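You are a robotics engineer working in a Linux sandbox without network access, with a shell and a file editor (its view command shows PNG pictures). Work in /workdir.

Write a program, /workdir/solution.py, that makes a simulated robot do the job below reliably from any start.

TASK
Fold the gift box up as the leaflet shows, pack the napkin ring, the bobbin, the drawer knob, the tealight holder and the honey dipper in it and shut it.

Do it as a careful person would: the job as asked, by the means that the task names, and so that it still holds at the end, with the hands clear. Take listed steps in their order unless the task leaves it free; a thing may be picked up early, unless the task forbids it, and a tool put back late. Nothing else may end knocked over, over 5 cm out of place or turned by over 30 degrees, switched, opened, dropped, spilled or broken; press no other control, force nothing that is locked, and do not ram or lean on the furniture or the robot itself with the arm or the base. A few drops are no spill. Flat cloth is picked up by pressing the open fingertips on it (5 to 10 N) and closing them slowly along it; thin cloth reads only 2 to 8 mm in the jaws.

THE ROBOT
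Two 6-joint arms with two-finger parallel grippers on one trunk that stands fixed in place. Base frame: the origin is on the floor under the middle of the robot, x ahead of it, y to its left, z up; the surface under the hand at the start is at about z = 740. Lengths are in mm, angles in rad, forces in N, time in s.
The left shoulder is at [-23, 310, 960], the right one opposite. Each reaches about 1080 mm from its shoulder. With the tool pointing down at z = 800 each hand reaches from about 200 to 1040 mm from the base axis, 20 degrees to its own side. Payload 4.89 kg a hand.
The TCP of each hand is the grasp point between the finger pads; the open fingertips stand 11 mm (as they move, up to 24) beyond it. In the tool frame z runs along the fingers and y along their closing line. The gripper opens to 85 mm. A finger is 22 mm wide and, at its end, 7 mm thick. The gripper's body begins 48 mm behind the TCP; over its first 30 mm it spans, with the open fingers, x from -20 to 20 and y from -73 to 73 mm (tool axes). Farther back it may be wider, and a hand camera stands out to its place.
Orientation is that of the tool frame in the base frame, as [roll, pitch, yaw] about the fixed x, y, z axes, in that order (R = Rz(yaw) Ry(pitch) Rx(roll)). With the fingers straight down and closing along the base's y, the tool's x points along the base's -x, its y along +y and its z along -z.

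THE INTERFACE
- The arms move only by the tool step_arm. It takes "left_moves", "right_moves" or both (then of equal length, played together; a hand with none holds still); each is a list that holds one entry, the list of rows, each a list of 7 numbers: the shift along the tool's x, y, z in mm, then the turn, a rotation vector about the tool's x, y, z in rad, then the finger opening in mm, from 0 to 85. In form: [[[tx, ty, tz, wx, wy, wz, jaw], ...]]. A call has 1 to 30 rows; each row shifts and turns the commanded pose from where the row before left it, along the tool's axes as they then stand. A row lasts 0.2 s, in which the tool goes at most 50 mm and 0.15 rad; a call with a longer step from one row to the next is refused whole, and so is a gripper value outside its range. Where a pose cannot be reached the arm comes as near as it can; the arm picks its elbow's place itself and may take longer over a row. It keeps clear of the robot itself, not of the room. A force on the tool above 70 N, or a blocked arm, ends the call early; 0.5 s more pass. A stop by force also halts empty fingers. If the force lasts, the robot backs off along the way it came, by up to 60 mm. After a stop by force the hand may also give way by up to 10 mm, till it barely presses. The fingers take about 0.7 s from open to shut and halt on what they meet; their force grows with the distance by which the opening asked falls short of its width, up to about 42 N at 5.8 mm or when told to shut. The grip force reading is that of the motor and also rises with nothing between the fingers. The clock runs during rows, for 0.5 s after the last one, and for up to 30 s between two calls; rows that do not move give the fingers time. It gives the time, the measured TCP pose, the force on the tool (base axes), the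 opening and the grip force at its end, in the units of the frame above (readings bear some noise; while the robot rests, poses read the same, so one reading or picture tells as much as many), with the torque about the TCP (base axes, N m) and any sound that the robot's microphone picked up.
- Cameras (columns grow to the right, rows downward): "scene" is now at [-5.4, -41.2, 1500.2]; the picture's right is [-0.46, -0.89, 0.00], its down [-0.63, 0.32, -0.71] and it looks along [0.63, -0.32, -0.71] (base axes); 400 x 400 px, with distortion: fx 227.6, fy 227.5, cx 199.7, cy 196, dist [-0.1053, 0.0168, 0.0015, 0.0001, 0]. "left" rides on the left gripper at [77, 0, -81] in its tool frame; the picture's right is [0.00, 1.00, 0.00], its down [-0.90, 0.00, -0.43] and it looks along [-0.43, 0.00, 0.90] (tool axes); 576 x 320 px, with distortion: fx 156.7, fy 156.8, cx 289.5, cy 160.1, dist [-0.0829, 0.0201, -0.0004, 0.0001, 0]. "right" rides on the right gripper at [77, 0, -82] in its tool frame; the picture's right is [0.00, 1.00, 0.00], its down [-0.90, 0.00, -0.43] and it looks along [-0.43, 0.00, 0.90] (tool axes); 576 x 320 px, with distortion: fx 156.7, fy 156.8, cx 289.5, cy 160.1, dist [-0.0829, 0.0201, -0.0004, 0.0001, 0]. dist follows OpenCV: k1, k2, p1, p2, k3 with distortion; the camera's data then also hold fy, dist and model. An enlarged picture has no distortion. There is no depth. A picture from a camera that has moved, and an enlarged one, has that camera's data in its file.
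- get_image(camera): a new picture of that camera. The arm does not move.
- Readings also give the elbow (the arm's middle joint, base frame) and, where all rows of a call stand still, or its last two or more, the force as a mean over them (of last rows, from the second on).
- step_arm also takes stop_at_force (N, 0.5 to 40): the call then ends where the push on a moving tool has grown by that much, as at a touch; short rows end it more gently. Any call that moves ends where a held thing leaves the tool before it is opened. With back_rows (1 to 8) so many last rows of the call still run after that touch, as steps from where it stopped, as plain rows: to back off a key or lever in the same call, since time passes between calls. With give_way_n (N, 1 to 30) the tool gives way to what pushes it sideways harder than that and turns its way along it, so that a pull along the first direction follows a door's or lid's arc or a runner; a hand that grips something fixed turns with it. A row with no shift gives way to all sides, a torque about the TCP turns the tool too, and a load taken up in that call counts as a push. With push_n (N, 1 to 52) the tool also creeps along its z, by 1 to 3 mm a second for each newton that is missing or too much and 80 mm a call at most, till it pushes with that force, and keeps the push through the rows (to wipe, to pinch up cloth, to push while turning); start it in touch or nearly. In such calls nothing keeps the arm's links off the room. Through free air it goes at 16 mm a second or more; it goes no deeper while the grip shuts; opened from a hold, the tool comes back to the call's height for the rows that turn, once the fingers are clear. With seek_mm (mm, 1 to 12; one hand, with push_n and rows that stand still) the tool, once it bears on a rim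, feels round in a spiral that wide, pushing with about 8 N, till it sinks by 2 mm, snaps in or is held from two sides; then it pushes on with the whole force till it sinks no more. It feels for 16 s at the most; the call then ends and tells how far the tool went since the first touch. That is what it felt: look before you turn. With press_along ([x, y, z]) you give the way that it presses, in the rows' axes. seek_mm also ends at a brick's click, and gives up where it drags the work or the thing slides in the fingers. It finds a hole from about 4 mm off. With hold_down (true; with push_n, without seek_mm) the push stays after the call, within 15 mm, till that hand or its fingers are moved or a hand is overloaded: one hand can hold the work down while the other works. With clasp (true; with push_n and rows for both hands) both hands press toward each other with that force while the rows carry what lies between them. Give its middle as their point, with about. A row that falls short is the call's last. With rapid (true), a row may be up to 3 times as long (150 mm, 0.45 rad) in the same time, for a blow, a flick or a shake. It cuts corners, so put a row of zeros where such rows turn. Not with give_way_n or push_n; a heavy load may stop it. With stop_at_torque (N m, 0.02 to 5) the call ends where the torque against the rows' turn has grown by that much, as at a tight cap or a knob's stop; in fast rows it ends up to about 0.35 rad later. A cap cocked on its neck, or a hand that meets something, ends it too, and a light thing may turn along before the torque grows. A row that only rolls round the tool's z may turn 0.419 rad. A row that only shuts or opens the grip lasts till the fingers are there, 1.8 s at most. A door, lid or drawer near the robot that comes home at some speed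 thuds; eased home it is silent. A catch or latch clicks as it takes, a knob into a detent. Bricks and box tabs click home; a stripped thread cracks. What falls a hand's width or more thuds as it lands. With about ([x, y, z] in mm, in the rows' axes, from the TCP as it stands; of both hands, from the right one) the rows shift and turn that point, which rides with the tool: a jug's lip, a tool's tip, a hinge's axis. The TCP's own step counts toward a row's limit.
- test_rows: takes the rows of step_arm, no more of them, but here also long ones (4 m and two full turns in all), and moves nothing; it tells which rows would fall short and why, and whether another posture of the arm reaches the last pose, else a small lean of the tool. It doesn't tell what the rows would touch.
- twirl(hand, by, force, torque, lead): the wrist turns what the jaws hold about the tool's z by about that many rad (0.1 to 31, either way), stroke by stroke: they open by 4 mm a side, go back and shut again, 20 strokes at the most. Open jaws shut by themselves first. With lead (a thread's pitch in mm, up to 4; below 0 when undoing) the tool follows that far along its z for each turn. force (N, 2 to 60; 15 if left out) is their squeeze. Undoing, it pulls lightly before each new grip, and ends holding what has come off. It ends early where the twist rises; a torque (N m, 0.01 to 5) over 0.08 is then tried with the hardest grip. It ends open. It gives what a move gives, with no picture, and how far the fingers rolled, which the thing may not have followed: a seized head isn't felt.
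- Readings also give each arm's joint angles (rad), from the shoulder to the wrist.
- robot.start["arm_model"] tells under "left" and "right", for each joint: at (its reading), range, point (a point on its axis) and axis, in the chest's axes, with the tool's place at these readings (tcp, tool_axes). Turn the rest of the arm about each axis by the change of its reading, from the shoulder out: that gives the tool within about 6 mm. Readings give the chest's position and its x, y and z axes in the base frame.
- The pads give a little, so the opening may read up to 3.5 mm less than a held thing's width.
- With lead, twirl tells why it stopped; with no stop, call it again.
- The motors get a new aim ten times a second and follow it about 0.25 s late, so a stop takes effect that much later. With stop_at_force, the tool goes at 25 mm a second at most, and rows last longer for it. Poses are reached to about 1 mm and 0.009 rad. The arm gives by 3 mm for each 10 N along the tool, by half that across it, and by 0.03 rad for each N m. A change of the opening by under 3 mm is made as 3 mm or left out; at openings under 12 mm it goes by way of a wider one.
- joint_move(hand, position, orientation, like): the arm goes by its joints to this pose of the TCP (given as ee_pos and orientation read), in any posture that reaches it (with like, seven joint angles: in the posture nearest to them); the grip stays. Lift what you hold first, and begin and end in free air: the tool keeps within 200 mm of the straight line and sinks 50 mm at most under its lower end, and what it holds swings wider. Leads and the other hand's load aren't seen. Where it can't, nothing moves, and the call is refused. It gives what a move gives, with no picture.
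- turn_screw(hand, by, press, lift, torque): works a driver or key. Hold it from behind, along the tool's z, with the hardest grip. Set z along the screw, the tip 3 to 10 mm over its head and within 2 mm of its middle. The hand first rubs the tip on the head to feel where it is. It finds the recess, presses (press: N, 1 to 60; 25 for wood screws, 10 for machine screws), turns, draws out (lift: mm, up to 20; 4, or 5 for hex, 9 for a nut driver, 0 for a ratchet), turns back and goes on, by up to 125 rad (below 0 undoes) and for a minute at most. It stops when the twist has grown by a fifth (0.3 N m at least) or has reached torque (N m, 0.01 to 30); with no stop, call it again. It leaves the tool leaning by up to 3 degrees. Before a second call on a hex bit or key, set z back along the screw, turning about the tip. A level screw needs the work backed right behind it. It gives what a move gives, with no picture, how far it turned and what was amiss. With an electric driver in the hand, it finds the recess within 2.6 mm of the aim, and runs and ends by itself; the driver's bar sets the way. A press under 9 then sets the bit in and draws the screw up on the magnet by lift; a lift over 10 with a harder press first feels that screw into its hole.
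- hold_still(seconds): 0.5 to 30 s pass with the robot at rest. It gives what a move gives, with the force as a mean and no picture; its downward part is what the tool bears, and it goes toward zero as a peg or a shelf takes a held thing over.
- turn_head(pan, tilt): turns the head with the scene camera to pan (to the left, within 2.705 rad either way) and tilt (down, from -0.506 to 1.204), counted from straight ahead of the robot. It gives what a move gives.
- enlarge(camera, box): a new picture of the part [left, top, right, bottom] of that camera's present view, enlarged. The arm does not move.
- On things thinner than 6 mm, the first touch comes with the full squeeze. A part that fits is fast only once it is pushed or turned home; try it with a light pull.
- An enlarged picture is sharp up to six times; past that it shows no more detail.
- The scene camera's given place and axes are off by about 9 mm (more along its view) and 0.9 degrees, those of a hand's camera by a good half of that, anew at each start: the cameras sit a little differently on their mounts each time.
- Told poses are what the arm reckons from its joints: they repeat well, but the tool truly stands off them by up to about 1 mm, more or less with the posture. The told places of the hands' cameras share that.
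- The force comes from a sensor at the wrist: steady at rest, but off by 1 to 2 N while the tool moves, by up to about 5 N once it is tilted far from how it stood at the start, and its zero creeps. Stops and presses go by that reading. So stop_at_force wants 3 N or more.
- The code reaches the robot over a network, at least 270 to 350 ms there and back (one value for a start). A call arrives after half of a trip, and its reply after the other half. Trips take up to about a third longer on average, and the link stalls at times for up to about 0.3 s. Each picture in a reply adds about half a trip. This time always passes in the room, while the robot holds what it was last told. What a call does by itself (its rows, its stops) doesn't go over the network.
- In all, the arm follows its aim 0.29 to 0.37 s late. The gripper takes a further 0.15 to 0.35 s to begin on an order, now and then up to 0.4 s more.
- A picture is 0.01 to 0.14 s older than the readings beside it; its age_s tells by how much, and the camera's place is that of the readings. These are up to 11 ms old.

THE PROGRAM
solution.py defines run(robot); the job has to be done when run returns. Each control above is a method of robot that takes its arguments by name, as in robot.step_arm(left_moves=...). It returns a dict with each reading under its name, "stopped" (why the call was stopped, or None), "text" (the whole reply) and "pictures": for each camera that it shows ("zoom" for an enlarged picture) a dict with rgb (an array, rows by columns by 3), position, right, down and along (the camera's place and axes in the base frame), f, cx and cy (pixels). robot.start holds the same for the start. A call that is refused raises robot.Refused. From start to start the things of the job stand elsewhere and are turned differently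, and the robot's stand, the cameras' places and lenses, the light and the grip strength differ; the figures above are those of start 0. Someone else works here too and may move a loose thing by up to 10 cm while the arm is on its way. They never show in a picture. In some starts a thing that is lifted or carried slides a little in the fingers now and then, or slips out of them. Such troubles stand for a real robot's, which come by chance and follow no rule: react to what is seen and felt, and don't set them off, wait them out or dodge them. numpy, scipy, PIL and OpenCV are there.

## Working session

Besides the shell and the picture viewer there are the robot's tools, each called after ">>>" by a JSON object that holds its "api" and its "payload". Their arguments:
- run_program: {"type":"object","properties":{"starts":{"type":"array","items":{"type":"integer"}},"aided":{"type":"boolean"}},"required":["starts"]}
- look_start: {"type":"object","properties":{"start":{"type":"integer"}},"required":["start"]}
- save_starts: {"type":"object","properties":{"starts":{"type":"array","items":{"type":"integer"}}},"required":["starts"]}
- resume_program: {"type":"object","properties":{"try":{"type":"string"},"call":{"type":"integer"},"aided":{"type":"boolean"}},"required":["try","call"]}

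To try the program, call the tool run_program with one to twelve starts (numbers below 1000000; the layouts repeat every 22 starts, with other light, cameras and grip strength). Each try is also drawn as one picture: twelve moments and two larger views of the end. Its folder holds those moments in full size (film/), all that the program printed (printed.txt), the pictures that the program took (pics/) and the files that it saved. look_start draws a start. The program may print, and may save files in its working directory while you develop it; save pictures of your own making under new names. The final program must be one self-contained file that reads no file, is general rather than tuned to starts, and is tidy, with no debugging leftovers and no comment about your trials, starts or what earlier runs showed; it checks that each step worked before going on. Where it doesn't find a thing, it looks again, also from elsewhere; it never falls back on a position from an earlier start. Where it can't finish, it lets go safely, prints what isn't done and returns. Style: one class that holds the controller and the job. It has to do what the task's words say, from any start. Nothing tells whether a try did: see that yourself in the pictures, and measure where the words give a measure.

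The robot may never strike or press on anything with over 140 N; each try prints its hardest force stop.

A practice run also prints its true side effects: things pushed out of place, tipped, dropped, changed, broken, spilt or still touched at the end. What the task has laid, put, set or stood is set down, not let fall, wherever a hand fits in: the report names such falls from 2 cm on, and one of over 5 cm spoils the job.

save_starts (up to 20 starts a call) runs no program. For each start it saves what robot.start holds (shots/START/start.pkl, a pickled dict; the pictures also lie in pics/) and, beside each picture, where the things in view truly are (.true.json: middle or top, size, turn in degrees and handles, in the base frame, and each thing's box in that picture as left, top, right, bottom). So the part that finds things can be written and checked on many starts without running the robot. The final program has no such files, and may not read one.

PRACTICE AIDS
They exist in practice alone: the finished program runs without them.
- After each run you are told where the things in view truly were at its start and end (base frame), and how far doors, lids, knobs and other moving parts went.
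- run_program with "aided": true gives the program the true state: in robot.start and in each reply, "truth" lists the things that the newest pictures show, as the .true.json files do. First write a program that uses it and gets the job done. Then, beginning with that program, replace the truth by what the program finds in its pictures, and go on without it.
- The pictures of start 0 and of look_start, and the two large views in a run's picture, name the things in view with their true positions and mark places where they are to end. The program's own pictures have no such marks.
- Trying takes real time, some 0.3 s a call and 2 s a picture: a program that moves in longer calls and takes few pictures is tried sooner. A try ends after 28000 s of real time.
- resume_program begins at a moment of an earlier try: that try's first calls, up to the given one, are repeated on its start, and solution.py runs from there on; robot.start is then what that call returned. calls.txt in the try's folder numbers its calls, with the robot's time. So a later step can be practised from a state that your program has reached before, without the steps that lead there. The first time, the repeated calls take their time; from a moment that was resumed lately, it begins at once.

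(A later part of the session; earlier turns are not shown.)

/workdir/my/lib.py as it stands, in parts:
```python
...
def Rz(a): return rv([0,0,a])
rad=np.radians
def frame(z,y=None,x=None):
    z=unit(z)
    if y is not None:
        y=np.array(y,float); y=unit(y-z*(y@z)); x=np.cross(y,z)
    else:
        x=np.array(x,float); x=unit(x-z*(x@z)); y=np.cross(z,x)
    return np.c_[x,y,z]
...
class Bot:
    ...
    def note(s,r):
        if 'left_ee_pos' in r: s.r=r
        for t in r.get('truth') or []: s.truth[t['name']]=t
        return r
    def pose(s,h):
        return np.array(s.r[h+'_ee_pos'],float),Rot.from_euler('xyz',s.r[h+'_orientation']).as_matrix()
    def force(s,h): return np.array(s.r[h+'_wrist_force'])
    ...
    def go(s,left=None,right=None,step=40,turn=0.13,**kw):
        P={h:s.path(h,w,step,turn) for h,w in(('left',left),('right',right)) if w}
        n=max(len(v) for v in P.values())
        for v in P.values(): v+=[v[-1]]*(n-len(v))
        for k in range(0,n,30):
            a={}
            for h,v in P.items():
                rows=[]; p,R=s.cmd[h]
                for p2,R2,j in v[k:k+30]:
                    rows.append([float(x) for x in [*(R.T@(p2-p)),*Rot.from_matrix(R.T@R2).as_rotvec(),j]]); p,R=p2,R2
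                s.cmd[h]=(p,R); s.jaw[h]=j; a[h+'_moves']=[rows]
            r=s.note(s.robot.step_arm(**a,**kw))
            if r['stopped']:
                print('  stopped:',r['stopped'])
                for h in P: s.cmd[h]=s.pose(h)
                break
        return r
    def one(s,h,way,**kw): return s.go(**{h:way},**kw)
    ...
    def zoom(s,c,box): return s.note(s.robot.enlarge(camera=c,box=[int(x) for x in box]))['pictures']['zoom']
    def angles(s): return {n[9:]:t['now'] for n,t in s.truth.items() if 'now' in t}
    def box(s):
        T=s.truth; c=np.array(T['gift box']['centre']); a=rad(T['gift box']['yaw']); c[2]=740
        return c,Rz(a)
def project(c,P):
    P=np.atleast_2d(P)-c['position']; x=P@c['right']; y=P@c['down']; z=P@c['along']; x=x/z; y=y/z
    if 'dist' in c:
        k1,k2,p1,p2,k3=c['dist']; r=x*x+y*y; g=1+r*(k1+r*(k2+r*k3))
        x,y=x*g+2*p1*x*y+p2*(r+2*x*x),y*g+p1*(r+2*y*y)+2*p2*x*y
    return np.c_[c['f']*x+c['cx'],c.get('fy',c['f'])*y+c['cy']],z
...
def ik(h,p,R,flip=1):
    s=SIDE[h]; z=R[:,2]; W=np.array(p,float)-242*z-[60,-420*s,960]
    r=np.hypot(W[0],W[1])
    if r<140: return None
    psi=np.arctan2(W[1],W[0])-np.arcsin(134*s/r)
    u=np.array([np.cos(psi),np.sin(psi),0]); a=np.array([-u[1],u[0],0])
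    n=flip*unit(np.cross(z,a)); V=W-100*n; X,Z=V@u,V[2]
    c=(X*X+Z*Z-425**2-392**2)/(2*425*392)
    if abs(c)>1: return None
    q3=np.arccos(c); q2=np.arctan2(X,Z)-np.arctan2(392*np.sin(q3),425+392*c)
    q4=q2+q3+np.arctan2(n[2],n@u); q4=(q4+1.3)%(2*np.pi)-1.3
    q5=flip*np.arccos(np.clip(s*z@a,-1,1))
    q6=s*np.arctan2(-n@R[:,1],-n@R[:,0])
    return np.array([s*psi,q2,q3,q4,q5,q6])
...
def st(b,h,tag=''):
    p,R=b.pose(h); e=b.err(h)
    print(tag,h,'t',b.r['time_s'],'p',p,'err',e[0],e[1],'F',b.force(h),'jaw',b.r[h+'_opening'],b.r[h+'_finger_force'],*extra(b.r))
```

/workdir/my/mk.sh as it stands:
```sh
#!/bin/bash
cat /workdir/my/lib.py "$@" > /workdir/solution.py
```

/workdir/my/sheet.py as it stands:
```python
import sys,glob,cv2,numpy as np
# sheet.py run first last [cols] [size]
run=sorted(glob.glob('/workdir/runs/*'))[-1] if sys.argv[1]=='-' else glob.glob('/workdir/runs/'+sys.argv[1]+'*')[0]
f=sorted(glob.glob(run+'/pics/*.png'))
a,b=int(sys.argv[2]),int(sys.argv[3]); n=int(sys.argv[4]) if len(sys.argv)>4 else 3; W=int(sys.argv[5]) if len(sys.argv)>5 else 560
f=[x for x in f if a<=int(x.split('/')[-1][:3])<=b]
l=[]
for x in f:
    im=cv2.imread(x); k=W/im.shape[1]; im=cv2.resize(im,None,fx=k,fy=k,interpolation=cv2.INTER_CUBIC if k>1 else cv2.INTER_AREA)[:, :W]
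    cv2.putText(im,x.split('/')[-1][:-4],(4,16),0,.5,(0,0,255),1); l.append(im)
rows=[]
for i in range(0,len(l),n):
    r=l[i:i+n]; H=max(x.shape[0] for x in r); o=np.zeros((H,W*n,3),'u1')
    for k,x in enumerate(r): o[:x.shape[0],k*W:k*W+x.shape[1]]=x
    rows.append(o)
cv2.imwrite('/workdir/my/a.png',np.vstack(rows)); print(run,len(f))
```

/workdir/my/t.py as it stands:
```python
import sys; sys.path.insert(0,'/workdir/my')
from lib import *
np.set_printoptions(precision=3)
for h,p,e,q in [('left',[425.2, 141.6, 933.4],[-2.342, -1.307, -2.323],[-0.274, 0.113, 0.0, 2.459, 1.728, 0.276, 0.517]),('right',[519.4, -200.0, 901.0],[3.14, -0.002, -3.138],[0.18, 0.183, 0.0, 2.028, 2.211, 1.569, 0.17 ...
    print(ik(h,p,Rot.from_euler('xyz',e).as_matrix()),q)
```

>>> {"api": "run_program", "payload": {"starts": [9], "aided": true}}

```text
start 9: the program ran to its end; ended at 55 s after 31 calls; force stops 0; side effects: none; picture: runs/005_start9/film.png
truly, at the start (base frame, mm): gift box middle [656.0, -215.0, 742.0], turned -4.0 degrees; napkin ring middle [686.0, -600.0, 751.0], turned -24.0 degrees; gift box inside top [656.0, -213.0, 743.0], turned -4.0 degrees; bobbin middle [755.0, -498.0, 752.0], turned 56.0 degrees; drawer knob middle [551.0, -522.0, 752.0], turned -133.0 degrees; tealight holder middle [901.0, -409.0, 751.0], turned -116.0 degrees; honey dipper middle [863.0, -489.0, 751.0], turned 11.0 degrees; gift box left back ear middle [543.0, -82.0, 742.0], turned to -0.0 degrees (shut 90.0, open 0.0); gift box left side middle [535.0, -207.0, 742.0], turned to -0.0 degrees (shut 90.0, open 0.0); gift box left lid wing middle [561.0, 41.0, 741.0], turned to 0.0 degrees (shut 90.0, open 0.0); gift box back wall middle [664.0, -89.0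, 742.0], turned to -0.1 degrees (shut 90.0, open 0.0); gift box lid middle [671.0, 31.0, 741.0], turned to 0.1 degrees (shut 90.0, open 0.0); gift box left front ear middle [527.0, -334.0, 742.0], turned to -0.0 degrees (shut 90.0, open 0.0); gift box inner wall middle [644.0, -394.0, 742.0], turned to 0.0 degrees (shut 90.0, open 0.0); gift box wall top middle [646.0, -367.0, 742.0], turned to 0.0 degrees (shut 90.0, open 0.0); gift box front wall middle [648.0, -340.0, 742.0], turned to -0.0 degrees (shut 90.0, open 0.0)
truly, at the end (base frame, mm): gift box middle [657.0, -201.0, 742.0], turned -4.0 degrees; napkin ring middle [686.0, -600.0, 751.0], turned -24.0 degrees; gift box inside top [657.0, -199.0, 743.0], turned -4.0 degrees; bobbin middle [755.0, -498.0, 752.0], turned 56.0 degrees; drawer knob middle [551.0, -522.0, 752.0], turned -133.0 degrees; tealight holder middle [901.0, -409.0, 751.0], turned -116.0 degrees; honey dipper middle [863.0, -489.0, 751.0], turned 11.0 degrees; gift box lid middle [673.0, 45.0, 741.0], turned to 0.0 degrees (shut 90.0, open 0.0); gift box left lid wing middle [562.0, 55.0, 742.0], turned to 0.0 degrees (shut 90.0, open 0.0); gift box lid flap middle [680.0, 161.0, 742.0], turned to 0.0 degrees (shut 90.0, open 0.0); gift box right lid wing middle [784.0, 41.0, 742.0], turned to 0.0 degrees (shut 90.0, open 0.0); gift box back wall middle [665.0, -75.0, 742.0], turned to -0.0 degrees (shut 90.0, open 0.0); gift box left back ear middle [545.0, -68.0, 742.0], turned to 0.0 degrees (shut 90.0, open 0.0); gift box right back ear middle [785.0, -84.0, 742.0], turned to 0.0 degrees (shut 90.0, open 0.0); gift box left side middle [536.0, -193.0, 742.0], turned to 0.0 degrees (shut 90.0, open 0.0); gift box right side middle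 [777.0, -209.0, 742.0], turned to 0.0 degrees (shut 90.0, open 0.0)
truly, parts that move: gift box left back ear turns from 90 (shut) to 0 (open) degrees: -0 at the start, -0 to -0 on the way, 0 at the end; gift box left side turns from 90 (shut) to 0 (open) degrees: -0 at the start, -0 to -0 on the way, 0 at the end; gift box left lid wing turns from 90 (shut) to 0 (open) degrees: 0 at the start, 0 to 0 on the way, 0 at the end; gift box back wall turns from 90 (shut) to 0 (open) degrees: -0.1 at the start, -0.1 to -0 on the way, -0 at the end; gift box lid turns from 90 (shut) to 0 (open) degrees: 0.1 at the start, 0 to 0.1 on the way, 0 at the end; gift box left front ear turns from 90 (shut) to 0 (open) degrees: -0 at the start, -0 to -0 on the way, -0 at the end; gift box inner wall turns from 90 (shut) to 0 (open) degrees: 0 at the start, 0 to 0 on the way, 0 at the end; gift box wall top turns from 90 (shut) to 0 (open) degrees: 0 at the start, 0 to 0 on the way, 0 at the end
.0]}, {'name': 'gift box inside', 'top': [657.0, -199.0, 743.0], 'size': [166.0, 166.0], 'yaw': -4.0}, {'name': 'bobbin', 'centre': [755.0, -498.0, 752.0], 'size': [33.0, 33.0, 25.0], 'yaw': 56.0, 'tilt': 0, 'foot_top_z': [740.0, 765.0]}, {'name': 'drawer knob', 'centre': [551.0, -522.0, 752.0], 'size': [34.0, 33.0, 25.0], 'yaw': -133.0, 'tilt': 0, 'foot_top_z': [740.0, 765.0]}, {'name': 'tealight holder', 'centre': [901.0, -409.0, 751.0], 'size': [55.0, 55.0, 23.0], 'yaw': -116.0, 'tilt': 0, 'foot_top_z': [740.0, 763.0]}, {'name': 'honey dipper', 'centre': [863.0, -489.0, 751.0], 'size': [123.0, 23.0, 23.0], 'yaw': 11.0, 'tilt': 0, 'foot_top_z': [740.0, 763.0]}, {'name': 'gift box lid', 'centre': [673.0, 45.0, 741.0], 'moves': 'turns', 'axis': [1.0, -0.07, 0.0], 'pivot': [667.0, -52.0, 741.0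], 'now': 0.0, 'shut_open': [90.0, 0.0]}, {'name': 'gift box left lid wing', 'centre': [562.0, 55.0, 742.0], 'handles': [[550.0, 67.0, 742.0]], 'moves': 'turns', 'axis': [0.07, 1.0, 0.0], 'pivot': [581.0, 51.0, 741.0], 'now': 0.0, 'shut_open': [90.0, 0.0]}, {'name': 'gift box lid flap', 'centre': [680.0, 161.0, 742.0], 'handles': [[681.0, 173.0, 742.0]], 'moves': 'turns', 'axis': [1.0, -0.07, 0.0], 'pivot': [679.0, 141.0, 741.0], 'now': 0.0, 'shut_open': [90.0, 0.0]}, {'name': 'gift box right lid wing', 'centre': [784.0, 41.0, 742.0], 'handles': [[798.0, 51.0, 742.0]], 'moves': 'turns', 'axis': [-0.07, -1.0, 0.0], 'pivot': [765.0, 39.0, 741.0], 'now': 0.0, 'shut_open': [90.0, 0.0]}, {'name': 'gift box back wall', 'centre': [665.0, -75.0, 742.0], 'moves': 'turns', 'axis': [1.0, -0.07, 0.0], 'pivot': [663.0, -99.0, 742.0], 'now': -0.0, 'shut_open': [90.0, 0.0]}, {'name': 'gift box left back ear', 'centre': [545.0, -68.0, 742.0], 'handles': [[556.0, -48.0, 742.0]], 'moves': 'turns', 'axis': [1.0, -0.07, 0.0], 'pivot': [542.0, -95.0, 742.0], 'now': 0.0, 'shut_open': [90.0, 0.0]}, {'name': 'gift box right back ear', 'centre': [785.0, -84.0, 742.0], 'handles': [[782.0, -63.0, 742.0]], 'moves': 'turns', 'axis': [1.0, -0.07, 0.0], 'pivot': [784.0, -111.0, 742.0], 'now': 0.0, 'shut_open': [90.0, 0.0]}, {'name': 'gift box left side', 'centre': [536.0, -193.0, 742.0], 'moves': 'turns', 'axis': [0.07, 1.0, 0.0], 'pivot': [560.0, -195.0, 742.0], 'now': 0.0, 'shut_open': [90.0, 0.0]}, {'name': 'gift box right side', 'centre': [777.0, -209.0, 742.0], 'moves': 'turns', 'axis': [-0.07, -1.0, 0.0], 'pivot': [753.0, -207.0, 742.0], 'now': 0.0, 'shut_open': [90.0, 0.0]}], 'pictures': {}}
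```

```bash
cd /workdir; cat $(ls -d runs/* | tail -1)/printed.txt | cut -c1-600
```

```text
above left t 3.5 p [560.6 260.3 769.4] err [ 0.6  0.3 -0.6] [0. 0. 0.] F [0.5 0.3 0.9] jaw 85.3 0.1
  stopped: stopped in row 8 (left hand): the force on the tool changed by as much as was asked; the commanded pose now lies on the row's line, as far along as the tool got
touch 85 left t 6.0 p [560.5 260.2 750.8] err [0. 0. 0.] [0. 0. 0.] F [ 0.1 -0.9  2.4] jaw 85.3 0.1 stopped in row 8 (left hand): the force on the tool changed by as much as was asked; the commanded pose now lies on the row's line, as far along as the tool got
still left t 7.6 p [560.5 260.2 750.8] err [0. 0. 0.] [0. 0. 0.] F [ 0.  -0.7  1.5] jaw 85.3 0.0
above left t 9.3 p [559.4 259.5 770.4] err [-0.6 -0.5  0.4] [0. 0. 0.] F [ 0.1 -0.2  0.8] jaw 60.3 0.1
  stopped: stopped in row 6 (left hand): the force on the tool changed by as much as was asked; the commanded pose now lies on the row's line, as far along as the tool got
touch 60 left t 11.4 p [560.  259.2 758.9] err [0. 0. 0.] [0. 0. 0.] F [ 0.7 -0.5  1.6] jaw 60.3 0.1 stopped in row 6 (left hand): the force on the tool changed by as much as was asked; the commanded pose now lies on the row's line, as far along as the tool got
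still left t 12.8 p [560.  259.2 758.9] err [0. 0. 0.] [0. 0. 0.] F [ 0.8 -0.3  1. ] jaw 60.3 0.0
above left t 15.0 p [559.9 260.6 769.9] err [-0.1  0.6 -0.1] [0.  0.1 0. ] F [ 0.3 -0.6  1.5] jaw 40.5 0.0
  stopped: stopped in row 5 (left hand): the force on the tool changed by as much as was asked; the commanded pose now lies on the row's line, as far along as the tool got
touch 40 left t 16.8 p [560.  260.5 762.7] err [0. 0. 0.] [0. 0. 0.] F [-0.7  1.   2.2] jaw 40.0 0.0 stopped in row 5 (left hand): the force on the tool changed by as much as was asked; the commanded pose now lies on the row's line, as far along as the tool got
still left t 18.2 p [560.  260.4 762.7] err [ 0.  -0.1  0. ] [0. 0. 0.] F [-0.2  1.   1.2] jaw 40.5 0.1
above left t 19.8 p [559.8 259.5 769.5] err [-0.2 -0.5 -0.5] [ 0.  -0.1  0. ] F [-0.3 -0.5  0.2] jaw 20.4 0.0
  stopped: stopped in row 4 (left hand): the force on the tool changed by as much as was asked; the commanded pose now lies on the row's line, as far along as the tool got
touch 20 left t 21.6 p [559.4 259.5 764.1] err [0. 0. 0.] [0. 0. 0.] F [0.3 0.5 1.4] jaw 20.4 1.1 stopped in row 4 (left hand): the force on the tool changed by as much as was asked; the commanded pose now lies on the row's line, as far along as the tool got
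still left t 23.1 p [559.4 259.5 764.1] err [0. 0. 0.] [0. 0. 0.] F [-0.3  0.4  0.7] jaw 20.4 0.1
above left t 24.7 p [560.8 260.2 769.6] err [ 0.8  0.2 -0.4] [ 0.  -0.1  0. ] F [-0.3  0.4  0.9] jaw 0.0 23.0
  stopped: stopped in row 4 (left hand): the force on the tool changed by as much as was asked; the commanded pose now lies on the row's line, as far along as the tool got
touch 0 left t 26.4 p [560.4 260.3 763.8] err [0. 0. 0.] [0. 0. 0.] F [1.1 0.  1.6] jaw 0.0 22.9 stopped in row 4 (left hand): the force on the tool changed by as much as was asked; the commanded pose now lies on the row's line, as far along as the tool got
still left t 27.8 p [560.4 260.3 763.8] err [0. 0. 0.] [0. 0. 0.] F [0.7 0.1 1.5] jaw 0.0 22.5
2 deeper left t 29.1 p [560.4 260.3 763.8] err [0. 0. 2.] [0. 0. 0.] F [-0.9  0.1  6.5] jaw 0.0 23.3
zero left t 30.7 p [560.4 260.3 763.8] err [0. 0. 2.] [0. 0. 0.] F [-0.6  0.3  6.7] jaw 0.0 23.4
zero left t 32.5 p [560.4 260.3 763.8] err [0. 0. 2.] [0. 0. 0.] F [-0.5  0.4  6.6] jaw 0.0 23.1
2 deeper left t 33.6 p [560.4 260.3 763.8] err [0. 0. 4.] [0. 0. 0.] F [-2.   0.4 11.9] jaw 0.0 22.4
zero left t 35.4 p [560.4 260.3 763.8] err [0. 0. 4.] [0. 0. 0.] F [-2.2  0.7 11.8] jaw 0.0 22.7
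side left t 37.4 p [561.  262.7 764.1] err [ 0.6 -2.6  4.3] [-0.4 -0.1  0.1] F [-0.2 -5.5 10.6] jaw 0.0 22.5
side left t 39.4 p [561. 268. 764.] err [ 0.6 -2.3  4.2] [-0.4 -0.1  0.1] F [ 0.5 -6.  10.7] jaw 0.0 23.2
up left t 40.7 p [560.2 270.3 790.4] err [-0.2  0.   0.6] [-0.1 -0.1 -0. ] F [0.2 0.5 0.7] jaw 0.0 23.0
above lid left t 43.5 p [659.3  29.4 775.9] err [-0.7 -0.6  0.9] [-0.  -0.1  0. ] F [0.  0.6 0.5] jaw 0.0 23.3
  stopped: stopped in row 5 (left hand): the force on the tool changed by as much as was asked; the commanded pose now lies on the row's line, as far along as the tool got
touch lid left t 45.4 p [659.   29.7 767.1] err [0. 0. 0.] [0. 0. 0.] F [-0.4  0.9  2.2] jaw 0.0 21.1 stopped in row 5 (left hand): the force on the tool changed by as much as was asked; the commanded pose now lies on the row's line, as far along as the tool got
push left t 47.1 p [658.9  29.7 766.9] err [-0.1  0.  -0.2] [ 0.  -0.1  0. ] F [-1.8  1.5  7.5] jaw 0.0 20.8
zero left t 48.8 p [659.   29.7 766.9] err [0.1 0.  0. ] [0. 0. 0.] F [-1.8  1.7  7.7] jaw 0.0 21.0
drag left t 51.8 p [659.9  48.8 766.9] err [ 1.  -0.9  0. ] [-0.4  0.2 -0.1] F [ 0.  -2.6  7.3] jaw 0.0 21.2
{'name': 'gift box', 'centre': [657.0, -201.0, 741.0], 'size': [193.0, 203.0, 3.0], 'yaw': -4.0, 'tilt': 0, 'foot_top_z': [740.0, 743.0]}
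{'name': 'gift box', 'centre': [657.0, -201.0, 742.0], 'size': [193.0, 203.0, 3.0], 'yaw': -4.0, 'tilt': 0, 'foot_top_z': [740.0, 743.0]}
up left t 54.1 p [660.4  50.1 893.4] err [ 1.5  0.4 -3.5] [-0.4  0.2 -0. ] F [-0.1  0.1  1.2] jaw 0.0 23.3
{'stopped': None, 'text': 'left hand would fall short: row 1 (row 1: joint 3 at its end (1 is at the shoulder); short by 511.0 mm and 0.0 rad; no clear posture reaches the last pose from here)', 'left hand would fall short': 'row 1 (row 1: joint 3 at its end (1 is at the shoulder); short by 511.0 mm and 0.0 rad; no clear posture reaches the last pose from here)', 'truth': [{'name': 'gift box', 'centre': [657.0, -201.0, 742.0], 'size': [193.0, 203.0, 3.0], 'yaw': -4.0, 'tilt': 0, 'foot_top_z': [740.0, 743.0]}, {'name': 'napkin ring', 'centre': [686.0, -600.0, 751.0], 'size': [44.0, 44.0, 22.0],
```

```bash
cd /workdir; sed -i 's/q6=s\*np.arctan2(-n@R\[:,1\],-n@R\[:,0\])/q6=s*np.arctan2(n@R[:,1],-n@R[:,0])/' my/lib.py; python3 my/t.py
cat >> my/lib.py <<'E'
def tiplen(j): return float(np.interp(j,[0,20,40,60,72,85],[23.8,24.1,22.7,18.9,15.5,10.8]))
def ang(b,*names):
    a=b.angles(); return {k:v for k,v in a.items() if (k in names if names else abs(v)>1)}
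def shot(b,P,half=40,cam='scene'):
    c=b.cams[cam] if hasattr(b,'cams') and cam in b.cams else b.robot.start['pictures'][cam]
    u=project(c,P)[0][0]; return b.zoom(cam,[u[0]-half,u[1]-half,u[0]+half,u[1]+half])
E
cat > my/e3.py <<'E'
def run(robot):
    b=Bot(robot); c,B=b.box(); W=lambda x,y,z:c+B@[x,y,z]
    RR=frame([0,0,-1],x=-B[:,1]); RL=frame([0,0,-1],x=-B[:,0])
    b.go(left=[(W(-165,40,200),RL,0)],right=[(W(20,-70,200),RR,0),(W(20,-70,35),)])
    b.one('right',[(W(20,-70,10),)],step=3,stop_at_force=3)
    b.one('right',[(b.cmd['right'][0]-[0,0,5],)]); st(b,'right','hold')
    h='left'
    b.one(h,[(W(-165,40,32),)]); b.one(h,[(W(-165,40,10),)],step=3,stop_at_force=3); z0=b.pose(h)[0][2]-740; st(b,h,'table')
    b.one(h,[(W(-165,40,z0+0.5),)]); st(b,h)
    b.one(h,[(W(-150,40,z0+0.5),)],step=1,stop_at_force=3); st(b,h,'edge')
    x0=(B.T@(b.pose(h)[0]-c))[0]; print('x0',x0)
    L=48.4
    def arc(t,pre=1.0): return W(x0+pre+L*(1-np.cos(rad(t))),40,z0+0.5+L*np.sin(rad(t)))
    b.one(h,[(arc(0),)]); st(b,h,'pre')
    for t in (5,10,20,30,45,60):
        b.one(h,[(arc(t-2.5),),(arc(t),)],step=2); st(b,h,'arc%d'%t); print(ang(b))
    shot(b,W(-60,0,20))
    for x,z in ((-109,35),(-95,35),(-78,28),(-65,18)):
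        b.one(h,[(W(x,40,z0+z),)],step=4); st(b,h,'push'); print(ang(b))
        b.one(h,[(W(-160,40,z0+25),)],step=4); st(b,h,'back'); print(ang(b))
        b.note(robot.hold_still(seconds=10)); print(ang(b))
    shot(b,W(-60,0,20))
    b.go(left=[(W(-165,40,200),)],right=[(W(20,-70,200),)]); print(ang(b))
    b.note(robot.hold_still(seconds=30)); print(ang(b))
    shot(b,W(-60,0,20))
E
my/mk.sh my/e3.py
```

```text
[-0.274  0.113  2.46   1.73   0.277  0.517] [-0.274, 0.113, 0.0, 2.459, 1.728, 0.276, 0.517]
[0.179 0.184 2.029 2.211 1.569 0.176] [0.18, 0.183, 0.0, 2.028, 2.211, 1.569, 0.176]
[0.643 0.33  1.526 1.856 1.571 0.645] [0.644, 0.33, 0.0, 1.525, 1.857, 1.571, 0.644]
```

>>> {"api": "run_program", "payload": {"starts": [9], "aided": true}}

```text
start 9: the program ran to its end; ended at 146 s after 31 calls; force stops 0; side effects: none; picture: runs/006_start9/film.png
truly, at the start (base frame, mm): gift box middle [656.0, -215.0, 742.0], turned -4.0 degrees; napkin ring middle [686.0, -600.0, 751.0], turned -24.0 degrees; gift box inside top [656.0, -213.0, 743.0], turned -4.0 degrees; bobbin middle [755.0, -498.0, 752.0], turned 56.0 degrees; drawer knob middle [551.0, -522.0, 752.0], turned -133.0 degrees; tealight holder middle [901.0, -409.0, 751.0], turned -116.0 degrees; honey dipper middle [863.0, -489.0, 751.0], turned 11.0 degrees; gift box left back ear middle [543.0, -82.0, 742.0], turned to -0.0 degrees (shut 90.0, open 0.0); gift box left side middle [535.0, -207.0, 742.0], turned to -0.0 degrees (shut 90.0, open 0.0); gift box left lid wing middle [561.0, 41.0, 741.0], turned to 0.0 degrees (shut 90.0, open 0.0); gift box back wall middle [664.0, -89.0, 742.0], turned to -0.1 degrees (shut 90.0, open 0.0); gift box lid middle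 [671.0, 31.0, 741.0], turned to 0.1 degrees (shut 90.0, open 0.0); gift box left front ear middle [527.0, -334.0, 742.0], turned to -0.0 degrees (shut 90.0, open 0.0); gift box inner wall middle [644.0, -394.0, 742.0], turned to 0.0 degrees (shut 90.0, open 0.0); gift box wall top middle [646.0, -367.0, 742.0], turned to 0.0 degrees (shut 90.0, open 0.0); gift box front wall middle [648.0, -340.0, 742.0], turned to -0.0 degrees (shut 90.0, open 0.0)
truly, at the end (base frame, mm): gift box middle [663.0, -215.0, 742.0], turned -4.0 degrees; napkin ring middle [686.0, -600.0, 751.0], turned -24.0 degrees; gift box inside top [663.0, -213.0, 743.0], turned -4.0 degrees; bobbin middle [755.0, -498.0, 752.0], turned 56.0 degrees; drawer knob middle [551.0, -522.0, 752.0], turned -133.0 degrees; tealight holder middle [901.0, -409.0, 751.0], turned -116.0 degrees; honey dipper middle [863.0, -489.0, 751.0], turned 11.0 degrees; gift box left side middle [543.0, -208.0, 741.0], turned to -0.0 degrees (shut 90.0, open 0.0); gift box front wall middle [655.0, -341.0, 742.0], turned to 0.0 degrees (shut 90.0, open 0.0); gift box wall top middle [653.0, -368.0, 742.0], turned to -0.0 degrees (shut 90.0, open 0.0); gift box left back ear middle [551.0, -83.0, 742.0], turned to 0.0 degrees (shut 90.0, open 0.0); gift box inner wall middle [652.0, -395.0, 742.0], turned to -0.0 degrees (shut 90.0, open 0.0); gift box right front ear middle [775.0, -350.0, 742.0], turned to 0.0 degrees (shut 90.0, open 0.0); gift box right side middle [783.0, -223.0, 741.0], turned to -0.0 degrees (shut 90.0, open 0.0); gift box left front ear middle [535.0, -335.0, 742.0], turned to 0.0 degrees (shut 90.0, open 0.0); gift box back wall middle [671.0, -90.0, 741.0], turned to -0.0 degrees (shut 90.0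, open 0.0)
truly, parts that move: gift box left back ear turns from 90 (shut) to 0 (open) degrees: -0 at the start, -0 to -0 on the way, 0 at the end; gift box left side turns from 90 (shut) to 0 (open) degrees: -0 at the start, -0 to -0 on the way, -0 at the end; gift box left lid wing turns from 90 (shut) to 0 (open) degrees: 0 at the start, 0 to 0 on the way, 0 at the end; gift box back wall turns from 90 (shut) to 0 (open) degrees: -0.1 at the start, -0.1 to 0 on the way, -0 at the end; gift box lid turns from 90 (shut) to 0 (open) degrees: 0.1 at the start, 0.1 to 0.1 on the way, 0.1 at the end; gift box left front ear turns from 90 (shut) to 0 (open) degrees: -0 at the start, -0 to -0 on the way, 0 at the end; gift box inner wall turns from 90 (shut) to 0 (open) degrees: 0 at the start, 0 to 0 on the way, -0 at the end; gift box wall top turns from 90 (shut) to 0 (open) degrees: 0 at the start, 0 to 0 on the way, -0 at the end
 p [ 670.8 -286.4  766.7] err [0.  0.  4.8] [-0.  -0.1  0. ] F [-2.9 -0.3 11.8] jaw 0.0 21.4
  stopped: stopped in row 5 (left hand): the force on the tool changed by as much as was asked; the commanded pose now lies on the row's line, as far along as the tool got
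table left t 11.5 p [ 493.2 -163.7  764.2] err [0. 0. 0.] [0. 0. 0.] F [ 0.  -0.5  2. ] jaw 0.0 16.7 stopped in row 5 (left hand): the force on the tool changed by as much as was asked; the commanded pose now lies on the row's line, as far along as the tool got
 left t 12.8 p [ 493.9 -164.   764.1] err [-0.3 -0.4 -0.6] [-0.1  0.   0. ] F [-0.2 -0.4  0.7] jaw 0.0 16.9
edge left t 16.8 p [ 509.3 -165.   764.9] err [ 0.1 -0.4  0.2] [-0.1  0.   0. ] F [-1.4  0.6  0.8] jaw 0.0 16.6
x0 -149.83046986032247
pre left t 18.0 p [ 510.5 -164.6  764.1] err [ 0.2  0.1 -0.6] [-0.1  0.   0. ] F [-1.3  0.6  0.9] jaw 0.0 16.3
arc5 left t 19.8 p [ 510.6 -164.3  768.5] err [ 0.1  0.4 -0.4] [-0.1  0.   0. ] F [ 0.1 -0.1  0.5] jaw 0.0 16.6
{}
arc10 left t 21.7 p [ 511.2 -164.7  773. ] err [ 0.1  0.1 -0.1] [-0.1  0.   0. ] F [-0.4  0.6  0.6] jaw 0.0 16.4
{}
arc20 left t 23.9 p [ 514.1 -165.1  781. ] err [ 0.9 -0.2 -0.3] [-0.1  0.   0. ] F [-0.7  0.3  0.2] jaw 0.0 17.0
{}
arc30 left t 26.2 p [ 517.2 -165.3  788.1] err [ 0.4 -0.1 -0.8] [-0.1  0.   0. ] F [-0.1  0.3  0.9] jaw 0.0 16.4
{}
arc45 left t 28.9 p [ 524.6 -166.   799.1] err [ 0.1 -0.3  0.2] [-0.1  0.   0. ] F [ 0.3 -0.6  1.3] jaw 0.0 16.8
{}
arc60 left t 31.5 p [ 534.7 -166.5  806.2] err [ 0.2 -0.1 -0.4] [-0.1  0.   0. ] F [-0.4 -0.1  0.6] jaw 0.0 16.3
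{}
push left t 34.1 p [ 550.2 -167.1  798.2] err [ 0.1  0.4 -1. ] [0. 0. 0.] F [-0.2  0.2 -0.3] jaw 0.0 15.8
{}
back left t 37.7 p [ 500.  -163.8  788.8] err [ 0.8  0.1 -0.4] [-0.1  0.   0. ] F [-0.1  0.   0.2] jaw 0.0 16.7
{}
{}
push left t 53.0 p [ 563.9 -168.3  798.6] err [-0.1  0.2 -0.6] [-0.1  0.   0. ] F [0.  0.3 0.6] jaw 0.0 16.4
{}
back left t 57.4 p [ 499.9 -163.8  788.2] err [ 0.7  0.1 -1. ] [-0.1  0.   0. ] F [-0.4  0.8  1.2] jaw 0.0 16.9
{}
{}
push left t 73.4 p [ 581.4 -170.   792.5] err [ 0.4 -0.3  0.3] [-0.1  0.   0. ] F [0.1 0.2 0.4] jaw 0.0 15.9
{}
back left t 78.6 p [ 499.2 -164.2  788.7] err [ 0.  -0.3 -0.5] [-0.1  0.   0. ] F [0.2 0.1 0.9] jaw 0.0 16.8
{}
{}
push left t 95.3 p [ 595.3 -170.4  780.9] err [ 1.4  0.2 -1.3] [-0.1  0.   0. ] F [-0.4  0.4  1.4] jaw 0.0 17.0
{}
back left t 101.1 p [ 499.5 -163.8  788.9] err [ 0.3  0.1 -0.3] [-0.1  0.   0. ] F [ 0.6 -0.3  0.7] jaw 0.0 16.5
{}
{}
{}
{}
```

```bash
cd /workdir; cat $(ls -d runs/* | tail -1)/printed.txt | cut -c1-200; python3 my/sheet.py - 1 200 3 500
```

```text
  stopped: stopped in row 5 (right hand): the force on the tool changed by as much as was asked; the commanded pose now lies on the row's line, as far along as the tool got
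hold right t 7.5 p [ 670.8 -286.4  766.7] err [0.  0.  4.8] [-0.  -0.1  0. ] F [-2.9 -0.3 11.8] jaw 0.0 21.4
  stopped: stopped in row 5 (left hand): the force on the tool changed by as much as was asked; the commanded pose now lies on the row's line, as far along as the tool got
table left t 11.5 p [ 493.2 -163.7  764.2] err [0. 0. 0.] [0. 0. 0.] F [ 0.  -0.5  2. ] jaw 0.0 16.7 stopped in row 5 (left hand): the force on the tool changed by as much as was asked; the commanded 
 left t 12.8 p [ 493.9 -164.   764.1] err [-0.3 -0.4 -0.6] [-0.1  0.   0. ] F [-0.2 -0.4  0.7] jaw 0.0 16.9
edge left t 16.8 p [ 509.3 -165.   764.9] err [ 0.1 -0.4  0.2] [-0.1  0.   0. ] F [-1.4  0.6  0.8] jaw 0.0 16.6
x0 -149.83046986032247
pre left t 18.0 p [ 510.5 -164.6  764.1] err [ 0.2  0.1 -0.6] [-0.1  0.   0. ] F [-1.3  0.6  0.9] jaw 0.0 16.3
arc5 left t 19.8 p [ 510.6 -164.3  768.5] err [ 0.1  0.4 -0.4] [-0.1  0.   0. ] F [ 0.1 -0.1  0.5] jaw 0.0 16.6
{}
arc10 left t 21.7 p [ 511.2 -164.7  773. ] err [ 0.1  0.1 -0.1] [-0.1  0.   0. ] F [-0.4  0.6  0.6] jaw 0.0 16.4
{}
arc20 left t 23.9 p [ 514.1 -165.1  781. ] err [ 0.9 -0.2 -0.3] [-0.1  0.   0. ] F [-0.7  0.3  0.2] jaw 0.0 17.0
{}
arc30 left t 26.2 p [ 517.2 -165.3  788.1] err [ 0.4 -0.1 -0.8] [-0.1  0.   0. ] F [-0.1  0.3  0.9] jaw 0.0 16.4
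{}
arc45 left t 28.9 p [ 524.6 -166.   799.1] err [ 0.1 -0.3  0.2] [-0.1  0.   0. ] F [ 0.3 -0.6  1.3] jaw 0.0 16.8
{}
arc60 left t 31.5 p [ 534.7 -166.5  806.2] err [ 0.2 -0.1 -0.4] [-0.1  0.   0. ] F [-0.4 -0.1  0.6] jaw 0.0 16.3
{}
push left t 34.1 p [ 550.2 -167.1  798.2] err [ 0.1  0.4 -1. ] [0. 0. 0.] F [-0.2  0.2 -0.3] jaw 0.0 15.8
{}
back left t 37.7 p [ 500.  -163.8  788.8] err [ 0.8  0.1 -0.4] [-0.1  0.   0. ] F [-0.1  0.   0.2] jaw 0.0 16.7
{}
{}
push left t 53.0 p [ 563.9 -168.3  798.6] err [-0.1  0.2 -0.6] [-0.1  0.   0. ] F [0.  0.3 0.6] jaw 0.0 16.4
{}
back left t 57.4 p [ 499.9 -163.8  788.2] err [ 0.7  0.1 -1. ] [-0.1  0.   0. ] F [-0.4  0.8  1.2] jaw 0.0 16.9
{}
{}
push left t 73.4 p [ 581.4 -170.   792.5] err [ 0.4 -0.3  0.3] [-0.1  0.   0. ] F [0.1 0.2 0.4] jaw 0.0 15.9
{}
back left t 78.6 p [ 499.2 -164.2  788.7] err [ 0.  -0.3 -0.5] [-0.1  0.   0. ] F [0.2 0.1 0.9] jaw 0.0 16.8
{}
{}
push left t 95.3 p [ 595.3 -170.4  780.9] err [ 1.4  0.2 -1.3] [-0.1  0.   0. ] F [-0.4  0.4  1.4] jaw 0.0 17.0
{}
back left t 101.1 p [ 499.5 -163.8  788.9] err [ 0.3  0.1 -0.3] [-0.1  0.   0. ] F [ 0.6 -0.3  0.7] jaw 0.0 16.5
{}
{}
{}
{}
/workdir/runs/006_start9 3
```

View /workdir/my/a.png

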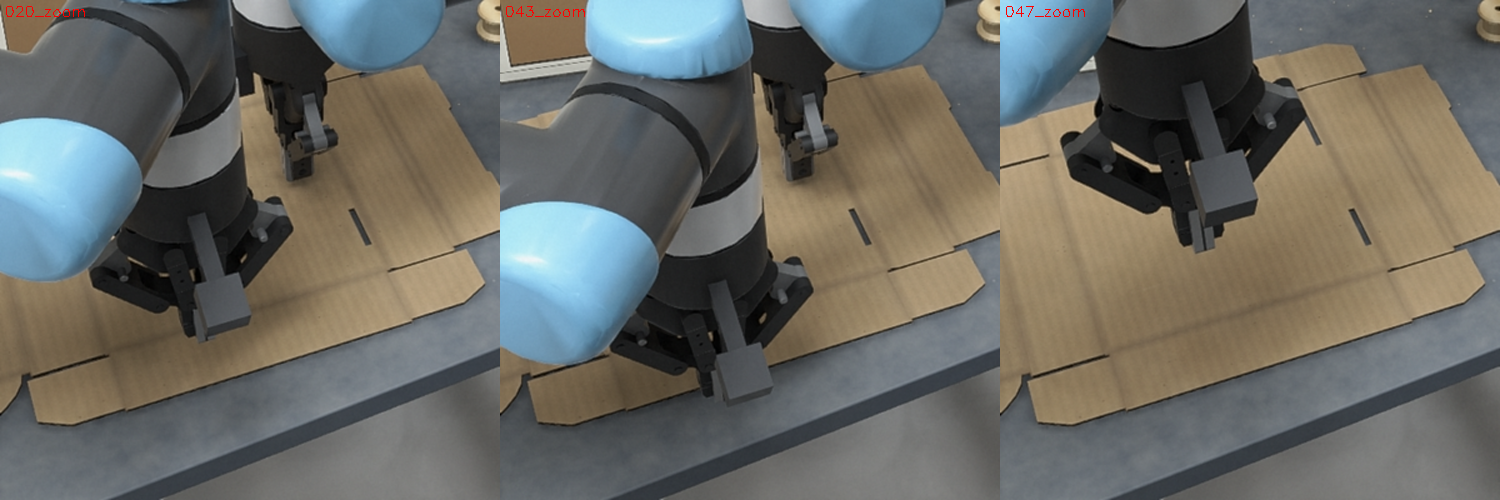

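```bash
cd /workdir; cat >> my/lib.py <<'E'
_LOG=open('log.txt','w')
import builtins
def print(*a,**k): builtins.print(*a,file=_LOG,flush=True)
def extra(r):
    return [l[:90] for l in r['text'].split('\n') if not l.startswith(('left_','right_','chest','head','time_s','left joints','right joints','stopped in'))]
def both(b,tag,c,B):
    o=[tag]
    for h in('left','right'): o+=[h[0].upper(),B.T@(b.pose(h)[0]-c),'F',B.T@b.force(h)]
    t=b.truth['gift box']
    print(*o,'box',B.T@(t['centre']-c),t['yaw'],t['tilt'],ang(b),*extra(b.r))
E
sed -i "s/print('  stopped:',r\['stopped'\])/print('  stopped:',r['stopped'][:70])/" my/lib.py
cat > my/show.sh <<'E'
#!/bin/bash
d=$(ls -d /workdir/runs/* | tail -1); cat $d/log.txt | cut -c1-${2:-260} | tail -${1:-70}; tail -5 $d/printed.txt
E
chmod +x my/show.sh
cat > my/e3.py <<'E'
def run(robot):
    b=Bot(robot); c,B=b.box(); W=lambda x,y,z:c+B@[x,y,z]; S=lambda t:both(b,t,c,B)
    RR=frame([0,0,-1],x=-B[:,1]); RL=frame([0,0,-1],x=-B[:,0])
    b.go(left=[(W(-165,40,200),RL,0)],right=[(W(30,-40,200),RR,0),(W(30,-40,32),)])
    b.one('right',[(None,)]*4,push_n=25,hold_down=True); S('hold')
    h='left'
    b.one(h,[(W(-165,0,32),)]); b.one(h,[(W(-165,0,10),)],step=3,stop_at_force=3); z0=b.pose(h)[0][2]-740; S('table')
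    b.one(h,[(W(-165,0,z0+0.5),)])
    b.one(h,[(W(-150,0,z0+0.5),)],step=1,stop_at_force=3); S('edge')
    x0=(B.T@(b.pose(h)[0]-c))[0]; print('x0',x0)
    L=48.4
    def arc(t,pre=1.0): return W(x0+pre+L*(1-np.cos(rad(t))),0,z0+0.5+L*np.sin(rad(t)))
    b.one(h,[(arc(0),)]); S('pre')
    for t in (5,10,20,30,45,60):
        b.one(h,[(arc(t-2.5),),(arc(t),)],step=2); S('arc%d'%t)
    shot(b,W(-60,0,20))
    for x,z in ((-109,35),(-95,35),(-78,28),(-65,18)):
        b.one(h,[(W(x,0,z0+z),)],step=4); S('push')
        b.one(h,[(W(-160,0,z0+15),)],step=4); S('back')
        b.note(robot.hold_still(seconds=10)); print(ang(b))
    b.go(left=[(W(-165,40,200),)],right=[(W(20,-70,200),)]); print(ang(b))
    b.note(robot.hold_still(seconds=30)); print(ang(b))
    shot(b,W(-60,0,20))
E
my/mk.sh my/e3.py
```

```text
(no output)
```

>>> {"api": "run_program", "payload": {"starts": [9], "aided": true}}

```text
start 9: the program ran to its end; ended at 143 s after 29 calls; force stops 0; side effects: none; picture: runs/007_start9/film.png
truly, at the start (base frame, mm): gift box middle [656.0, -215.0, 742.0], turned -4.0 degrees; napkin ring middle [686.0, -600.0, 751.0], turned -24.0 degrees; gift box inside top [656.0, -213.0, 743.0], turned -4.0 degrees; bobbin middle [755.0, -498.0, 752.0], turned 56.0 degrees; drawer knob middle [551.0, -522.0, 752.0], turned -133.0 degrees; tealight holder middle [901.0, -409.0, 751.0], turned -116.0 degrees; honey dipper middle [863.0, -489.0, 751.0], turned 11.0 degrees; gift box left back ear middle [543.0, -82.0, 742.0], turned to -0.0 degrees (shut 90.0, open 0.0); gift box left side middle [535.0, -207.0, 742.0], turned to -0.0 degrees (shut 90.0, open 0.0); gift box left lid wing middle [561.0, 41.0, 741.0], turned to 0.0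 degrees (shut 90.0, open 0.0); gift box back wall middle [664.0, -89.0, 742.0], turned to -0.1 degrees (shut 90.0, open 0.0); gift box lid middle [671.0, 31.0, 741.0], turned to 0.1 degrees (shut 90.0, open 0.0); gift box left front ear middle [527.0, -334.0, 742.0], turned to -0.0 degrees (shut 90.0, open 0.0); gift box inner wall middle [644.0, -394.0, 742.0], turned to 0.0 degrees (shut 90.0, open 0.0); gift box wall top middle [646.0, -367.0, 742.0], turned to 0.0 degrees (shut 90.0, open 0.0); gift box front wall middle [648.0, -340.0, 742.0], turned to -0.0 degrees (shut 90.0, open 0.0)
truly, at the end (base frame, mm): gift box middle [657.0, -215.0, 742.0], turned -4.0 degrees; napkin ring middle [686.0, -600.0, 751.0], turned -24.0 degrees; gift box inside top [657.0, -213.0, 743.0], turned -4.0 degrees; bobbin middle [755.0, -498.0, 752.0], turned 56.0 degrees; drawer knob middle [551.0, -522.0, 752.0], turned -133.0 degrees; tealight holder middle [901.0, -409.0, 751.0], turned -116.0 degrees; honey dipper middle [863.0, -489.0, 751.0], turned 11.0 degrees; gift box front wall middle [648.0, -340.0, 742.0], turned to 0.1 degrees (shut 90.0, open 0.0); gift box wall top middle [647.0, -368.0, 742.0], turned to -0.0 degrees (shut 90.0, open 0.0); gift box inner wall middle [645.0, -394.0, 742.0], turned to -0.0 degrees (shut 90.0, open 0.0); gift box right front ear middle [769.0, -350.0, 742.0], turned to 0.0 degrees (shut 90.0, open 0.0); gift box right side middle [777.0, -223.0, 742.0], turned to 0.0 degrees (shut 90.0, open 0.0); gift box left side middle [536.0, -207.0, 742.0], turned to 0.0 degrees (shut 90.0, open 0.0); gift box left front ear middle [528.0, -334.0, 742.0], turned to 0.0 degrees (shut 90.0, open 0.0); gift box left back ear middle [545.0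, -82.0, 742.0], turned to 0.0 degrees (shut 90.0, open 0.0); gift box back wall middle [665.0, -89.0, 742.0], turned to 0.2 degrees (shut 90.0, open 0.0)
truly, parts that move: gift box left back ear turns from 90 (shut) to 0 (open) degrees: -0 at the start, -0 to -0 on the way, 0 at the end; gift box left side turns from 90 (shut) to 0 (open) degrees: -0 at the start, -0 to -0 on the way, 0 at the end; gift box left lid wing turns from 90 (shut) to 0 (open) degrees: 0 at the start, 0 to 0 on the way, 0 at the end; gift box back wall turns from 90 (shut) to 0 (open) degrees: -0.1 at the start, -0.1 to 0.2 on the way, 0.2 at the end; gift box lid turns from 90 (shut) to 0 (open) degrees: 0.1 at the start, 0.1 to 0.1 on the way, 0.1 at the end; gift box left front ear turns from 90 (shut) to 0 (open) degrees: -0 at the start, -0 to -0 on the way, 0 at the end; gift box inner wall turns from 90 (shut) to 0 (open) degrees: 0 at the start, 0 to 0 on the way, -0 at the end; gift box wall top turns from 90 (shut) to 0 (open) degrees: 0 at the start, 0 to 0 on the way, -0 at the end
```

```bash
cd /workdir; my/show.sh
```

```text
hold L [-165.4   40.3  200.1] F [0.4 1.  0.9] R [ 29.2 -40.   26.2] F [-7.2 -2.6 24.8] box [0. 0. 1.] -4.0 0 {}
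  stopped: stopped in row 5 (left hand): the force on the tool changed by as much
table L [-166.2    0.    24.3] F [ 0.2 -0.4  1.7] R [ 29.3 -40.   26.2] F [-6.6 -2.2 24.8] box [0. 0. 1.] -4.0 0 {}
edge L [-158.    -0.5   24.4] F [-0.4 -0.3  1.3] R [ 29.4 -39.9  26.2] F [-6.3 -1.5 24.9] box [0. 0. 1.] -4.0 0 {}
x0 -158.04829370028762
pre L [-164.4   -0.2   24.5] F [0.1 0.6 0.6] R [ 29.4 -39.9  26.2] F [-6.6 -2.  24.8] box [0. 0. 1.] -4.0 0 {}
arc5 L [-164.2   -0.5   28.7] F [-1.1 -0.1  0.3] R [ 29.5 -39.9  26.2] F [-5.8 -2.1 24.4] box [0. 0. 1.] -4.0 0 {}
arc10 L [-163.6   -0.2   32.7] F [0.2 0.  0.1] R [ 29.5 -39.9  26.2] F [-5.9 -1.9 24.1] box [0. 0. 1.] -4.0 0 {}
arc20 L [-161.3   -0.2   40.2] F [-0.7 -0.3  0.5] R [ 29.5 -39.9  26.2] F [-5.7 -1.7 24.5] box [0. 0. 1.] -4.0 0 {}
arc30 L [-158.2   -0.3   47.7] F [-1.1  0.9  1. ] R [ 29.6 -39.9  26.2] F [-5.8 -1.7 24.6] box [0. 0. 1.] -4.0 0 {}
arc45 L [-155.8   -0.5   51.6] F [-0.6 -0.   0.2] R [ 29.6 -39.9  26.2] F [-5.8 -1.7 24.4] box [0. 0. 1.] -4.0 0 {}
arc60 L [-155.8   -0.5   51.6] F [-0.3 -0.1  0.1] R [ 29.7 -39.9  26.2] F [-5.6 -1.7 24.6] box [0. 0. 1.] -4.0 0 {}
push L [-155.8   -0.5   51.6] F [-0.6 -0.  -0.1] R [ 29.7 -39.9  26.2] F [-5.7 -2.  24.4] box [0. 0. 1.] -4.0 0 {} left hand out of reach, approached as far as the arm can: row 1 (row 1: the arm would meet
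back L [-206.3   -0.7   31.3] F [ 0.6 -0.5  0.9] R [ 30.  -40.   26.3] F [-5.6 -1.9 24.9] box [0. 0. 1.] -4.0 0 {}
{}
push L [-156.2   -0.1   46.4] F [-0.5 -0.2  0.7] R [ 30.2 -39.9  26.3] F [-4.9 -1.1 24. ] box [1.  0.1 1. ] -4.0 0 {} left hand out of reach, approached as far as the arm can: row 15 (row 15: the arm would me
back L [-220.7   -0.2   27. ] F [-0.2  0.5  1.1] R [ 30.2 -39.9  26.3] F [-4.7 -1.7 24.3] box [0.9 1.1 1. ] -4.0 0 {}
{}
push L [-157.1   -0.4   36.7] F [-0.4  0.5  0.7] R [ 30.4 -39.9  26.3] F [-4.  -1.1 24.2] box [0.9 1.1 1. ] -4.0 0 {} left hand out of reach, approached as far as the arm can: row 18 (row 18: the arm would me
back L [-238.5   -0.1   24.1] F [ 0.5 -0.2  0.6] R [ 30.5 -39.9  26.3] F [-3.7 -1.7 24.1] box [0.9 1.1 1. ] -4.0 0 {}
{}
push L [-157.7   -0.2   26.1] F [0.4 0.1 1.1] R [ 30.4 -39.8  26.3] F [-3.5 -1.4 24.2] box [0.9 1.1 1. ] -4.0 0 {} left hand out of reach, approached as far as the arm can: row 21 (row 21: the arm would me
back L [-253.9   -0.1   24.1] F [-0.2  0.5  1.2] R [ 30.5 -39.8  26.3] F [-3.4 -1.3 23.8] box [0.9 1.1 1. ] -4.0 0 {}
{}
{}
{}
```

```bash
cd /workdir; sed -i 's/return \[l\[:90\]/return [l[:220]/' my/lib.py
cat >> my/lib.py <<'E'
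def lean(B,az,tilt,spin=0):
    """Tool leaning by tilt, its body toward azimuth az (box frame); at spin 0 the camera is on the upper side."""
    d=B@[np.cos(rad(az)),np.sin(rad(az)),0]
    z=-np.cos(rad(tilt))*np.array([0,0,1])-np.sin(rad(tilt))*d
    x=np.sin(rad(tilt))*np.array([0,0,1])-np.cos(rad(tilt))*d
    return frame(z,x=x)@Rz(rad(spin))
def tcp(tip,R,j=0):
    """TCP for the fingertips' middle over tip[:2] with their lowest corner at tip[2]."""
    low=11*abs(R[2,0])+(7+j/2)*abs(R[2,1])
    return np.array(tip,float)+[0,0,low]-R[:,2]*tiplen(j)
E
python3 - <<'E'
s=open('/workdir/my/e3.py').read()
s=s.replace("RR=frame([0,0,-1],x=-B[:,1])","RR=lean(B,-80,40,90)")
s=s.replace("right=[(W(30,-40,200),RR,0),(W(30,-40,32),)]","right=[(W(30,-60,200),RR,0),(tcp(W(10,-30,8),RR),)]")
s=s.replace("push_n=25,hold_down=True","push_n=25,hold_down=True,press_along=list(RR.T@[0,0,-1])")
s=s.replace("-165,0,","-165,20,").replace("-150,0,","-150,20,").replace("-160,0,","-160,20,").replace("W(x,0,","W(x,20,").replace("),0,z0+0.5+","),20,z0+0.5+")
open('/workdir/my/e3.py','w').write(s)
E
my/mk.sh my/e3.py
```

```text
(no output)
```

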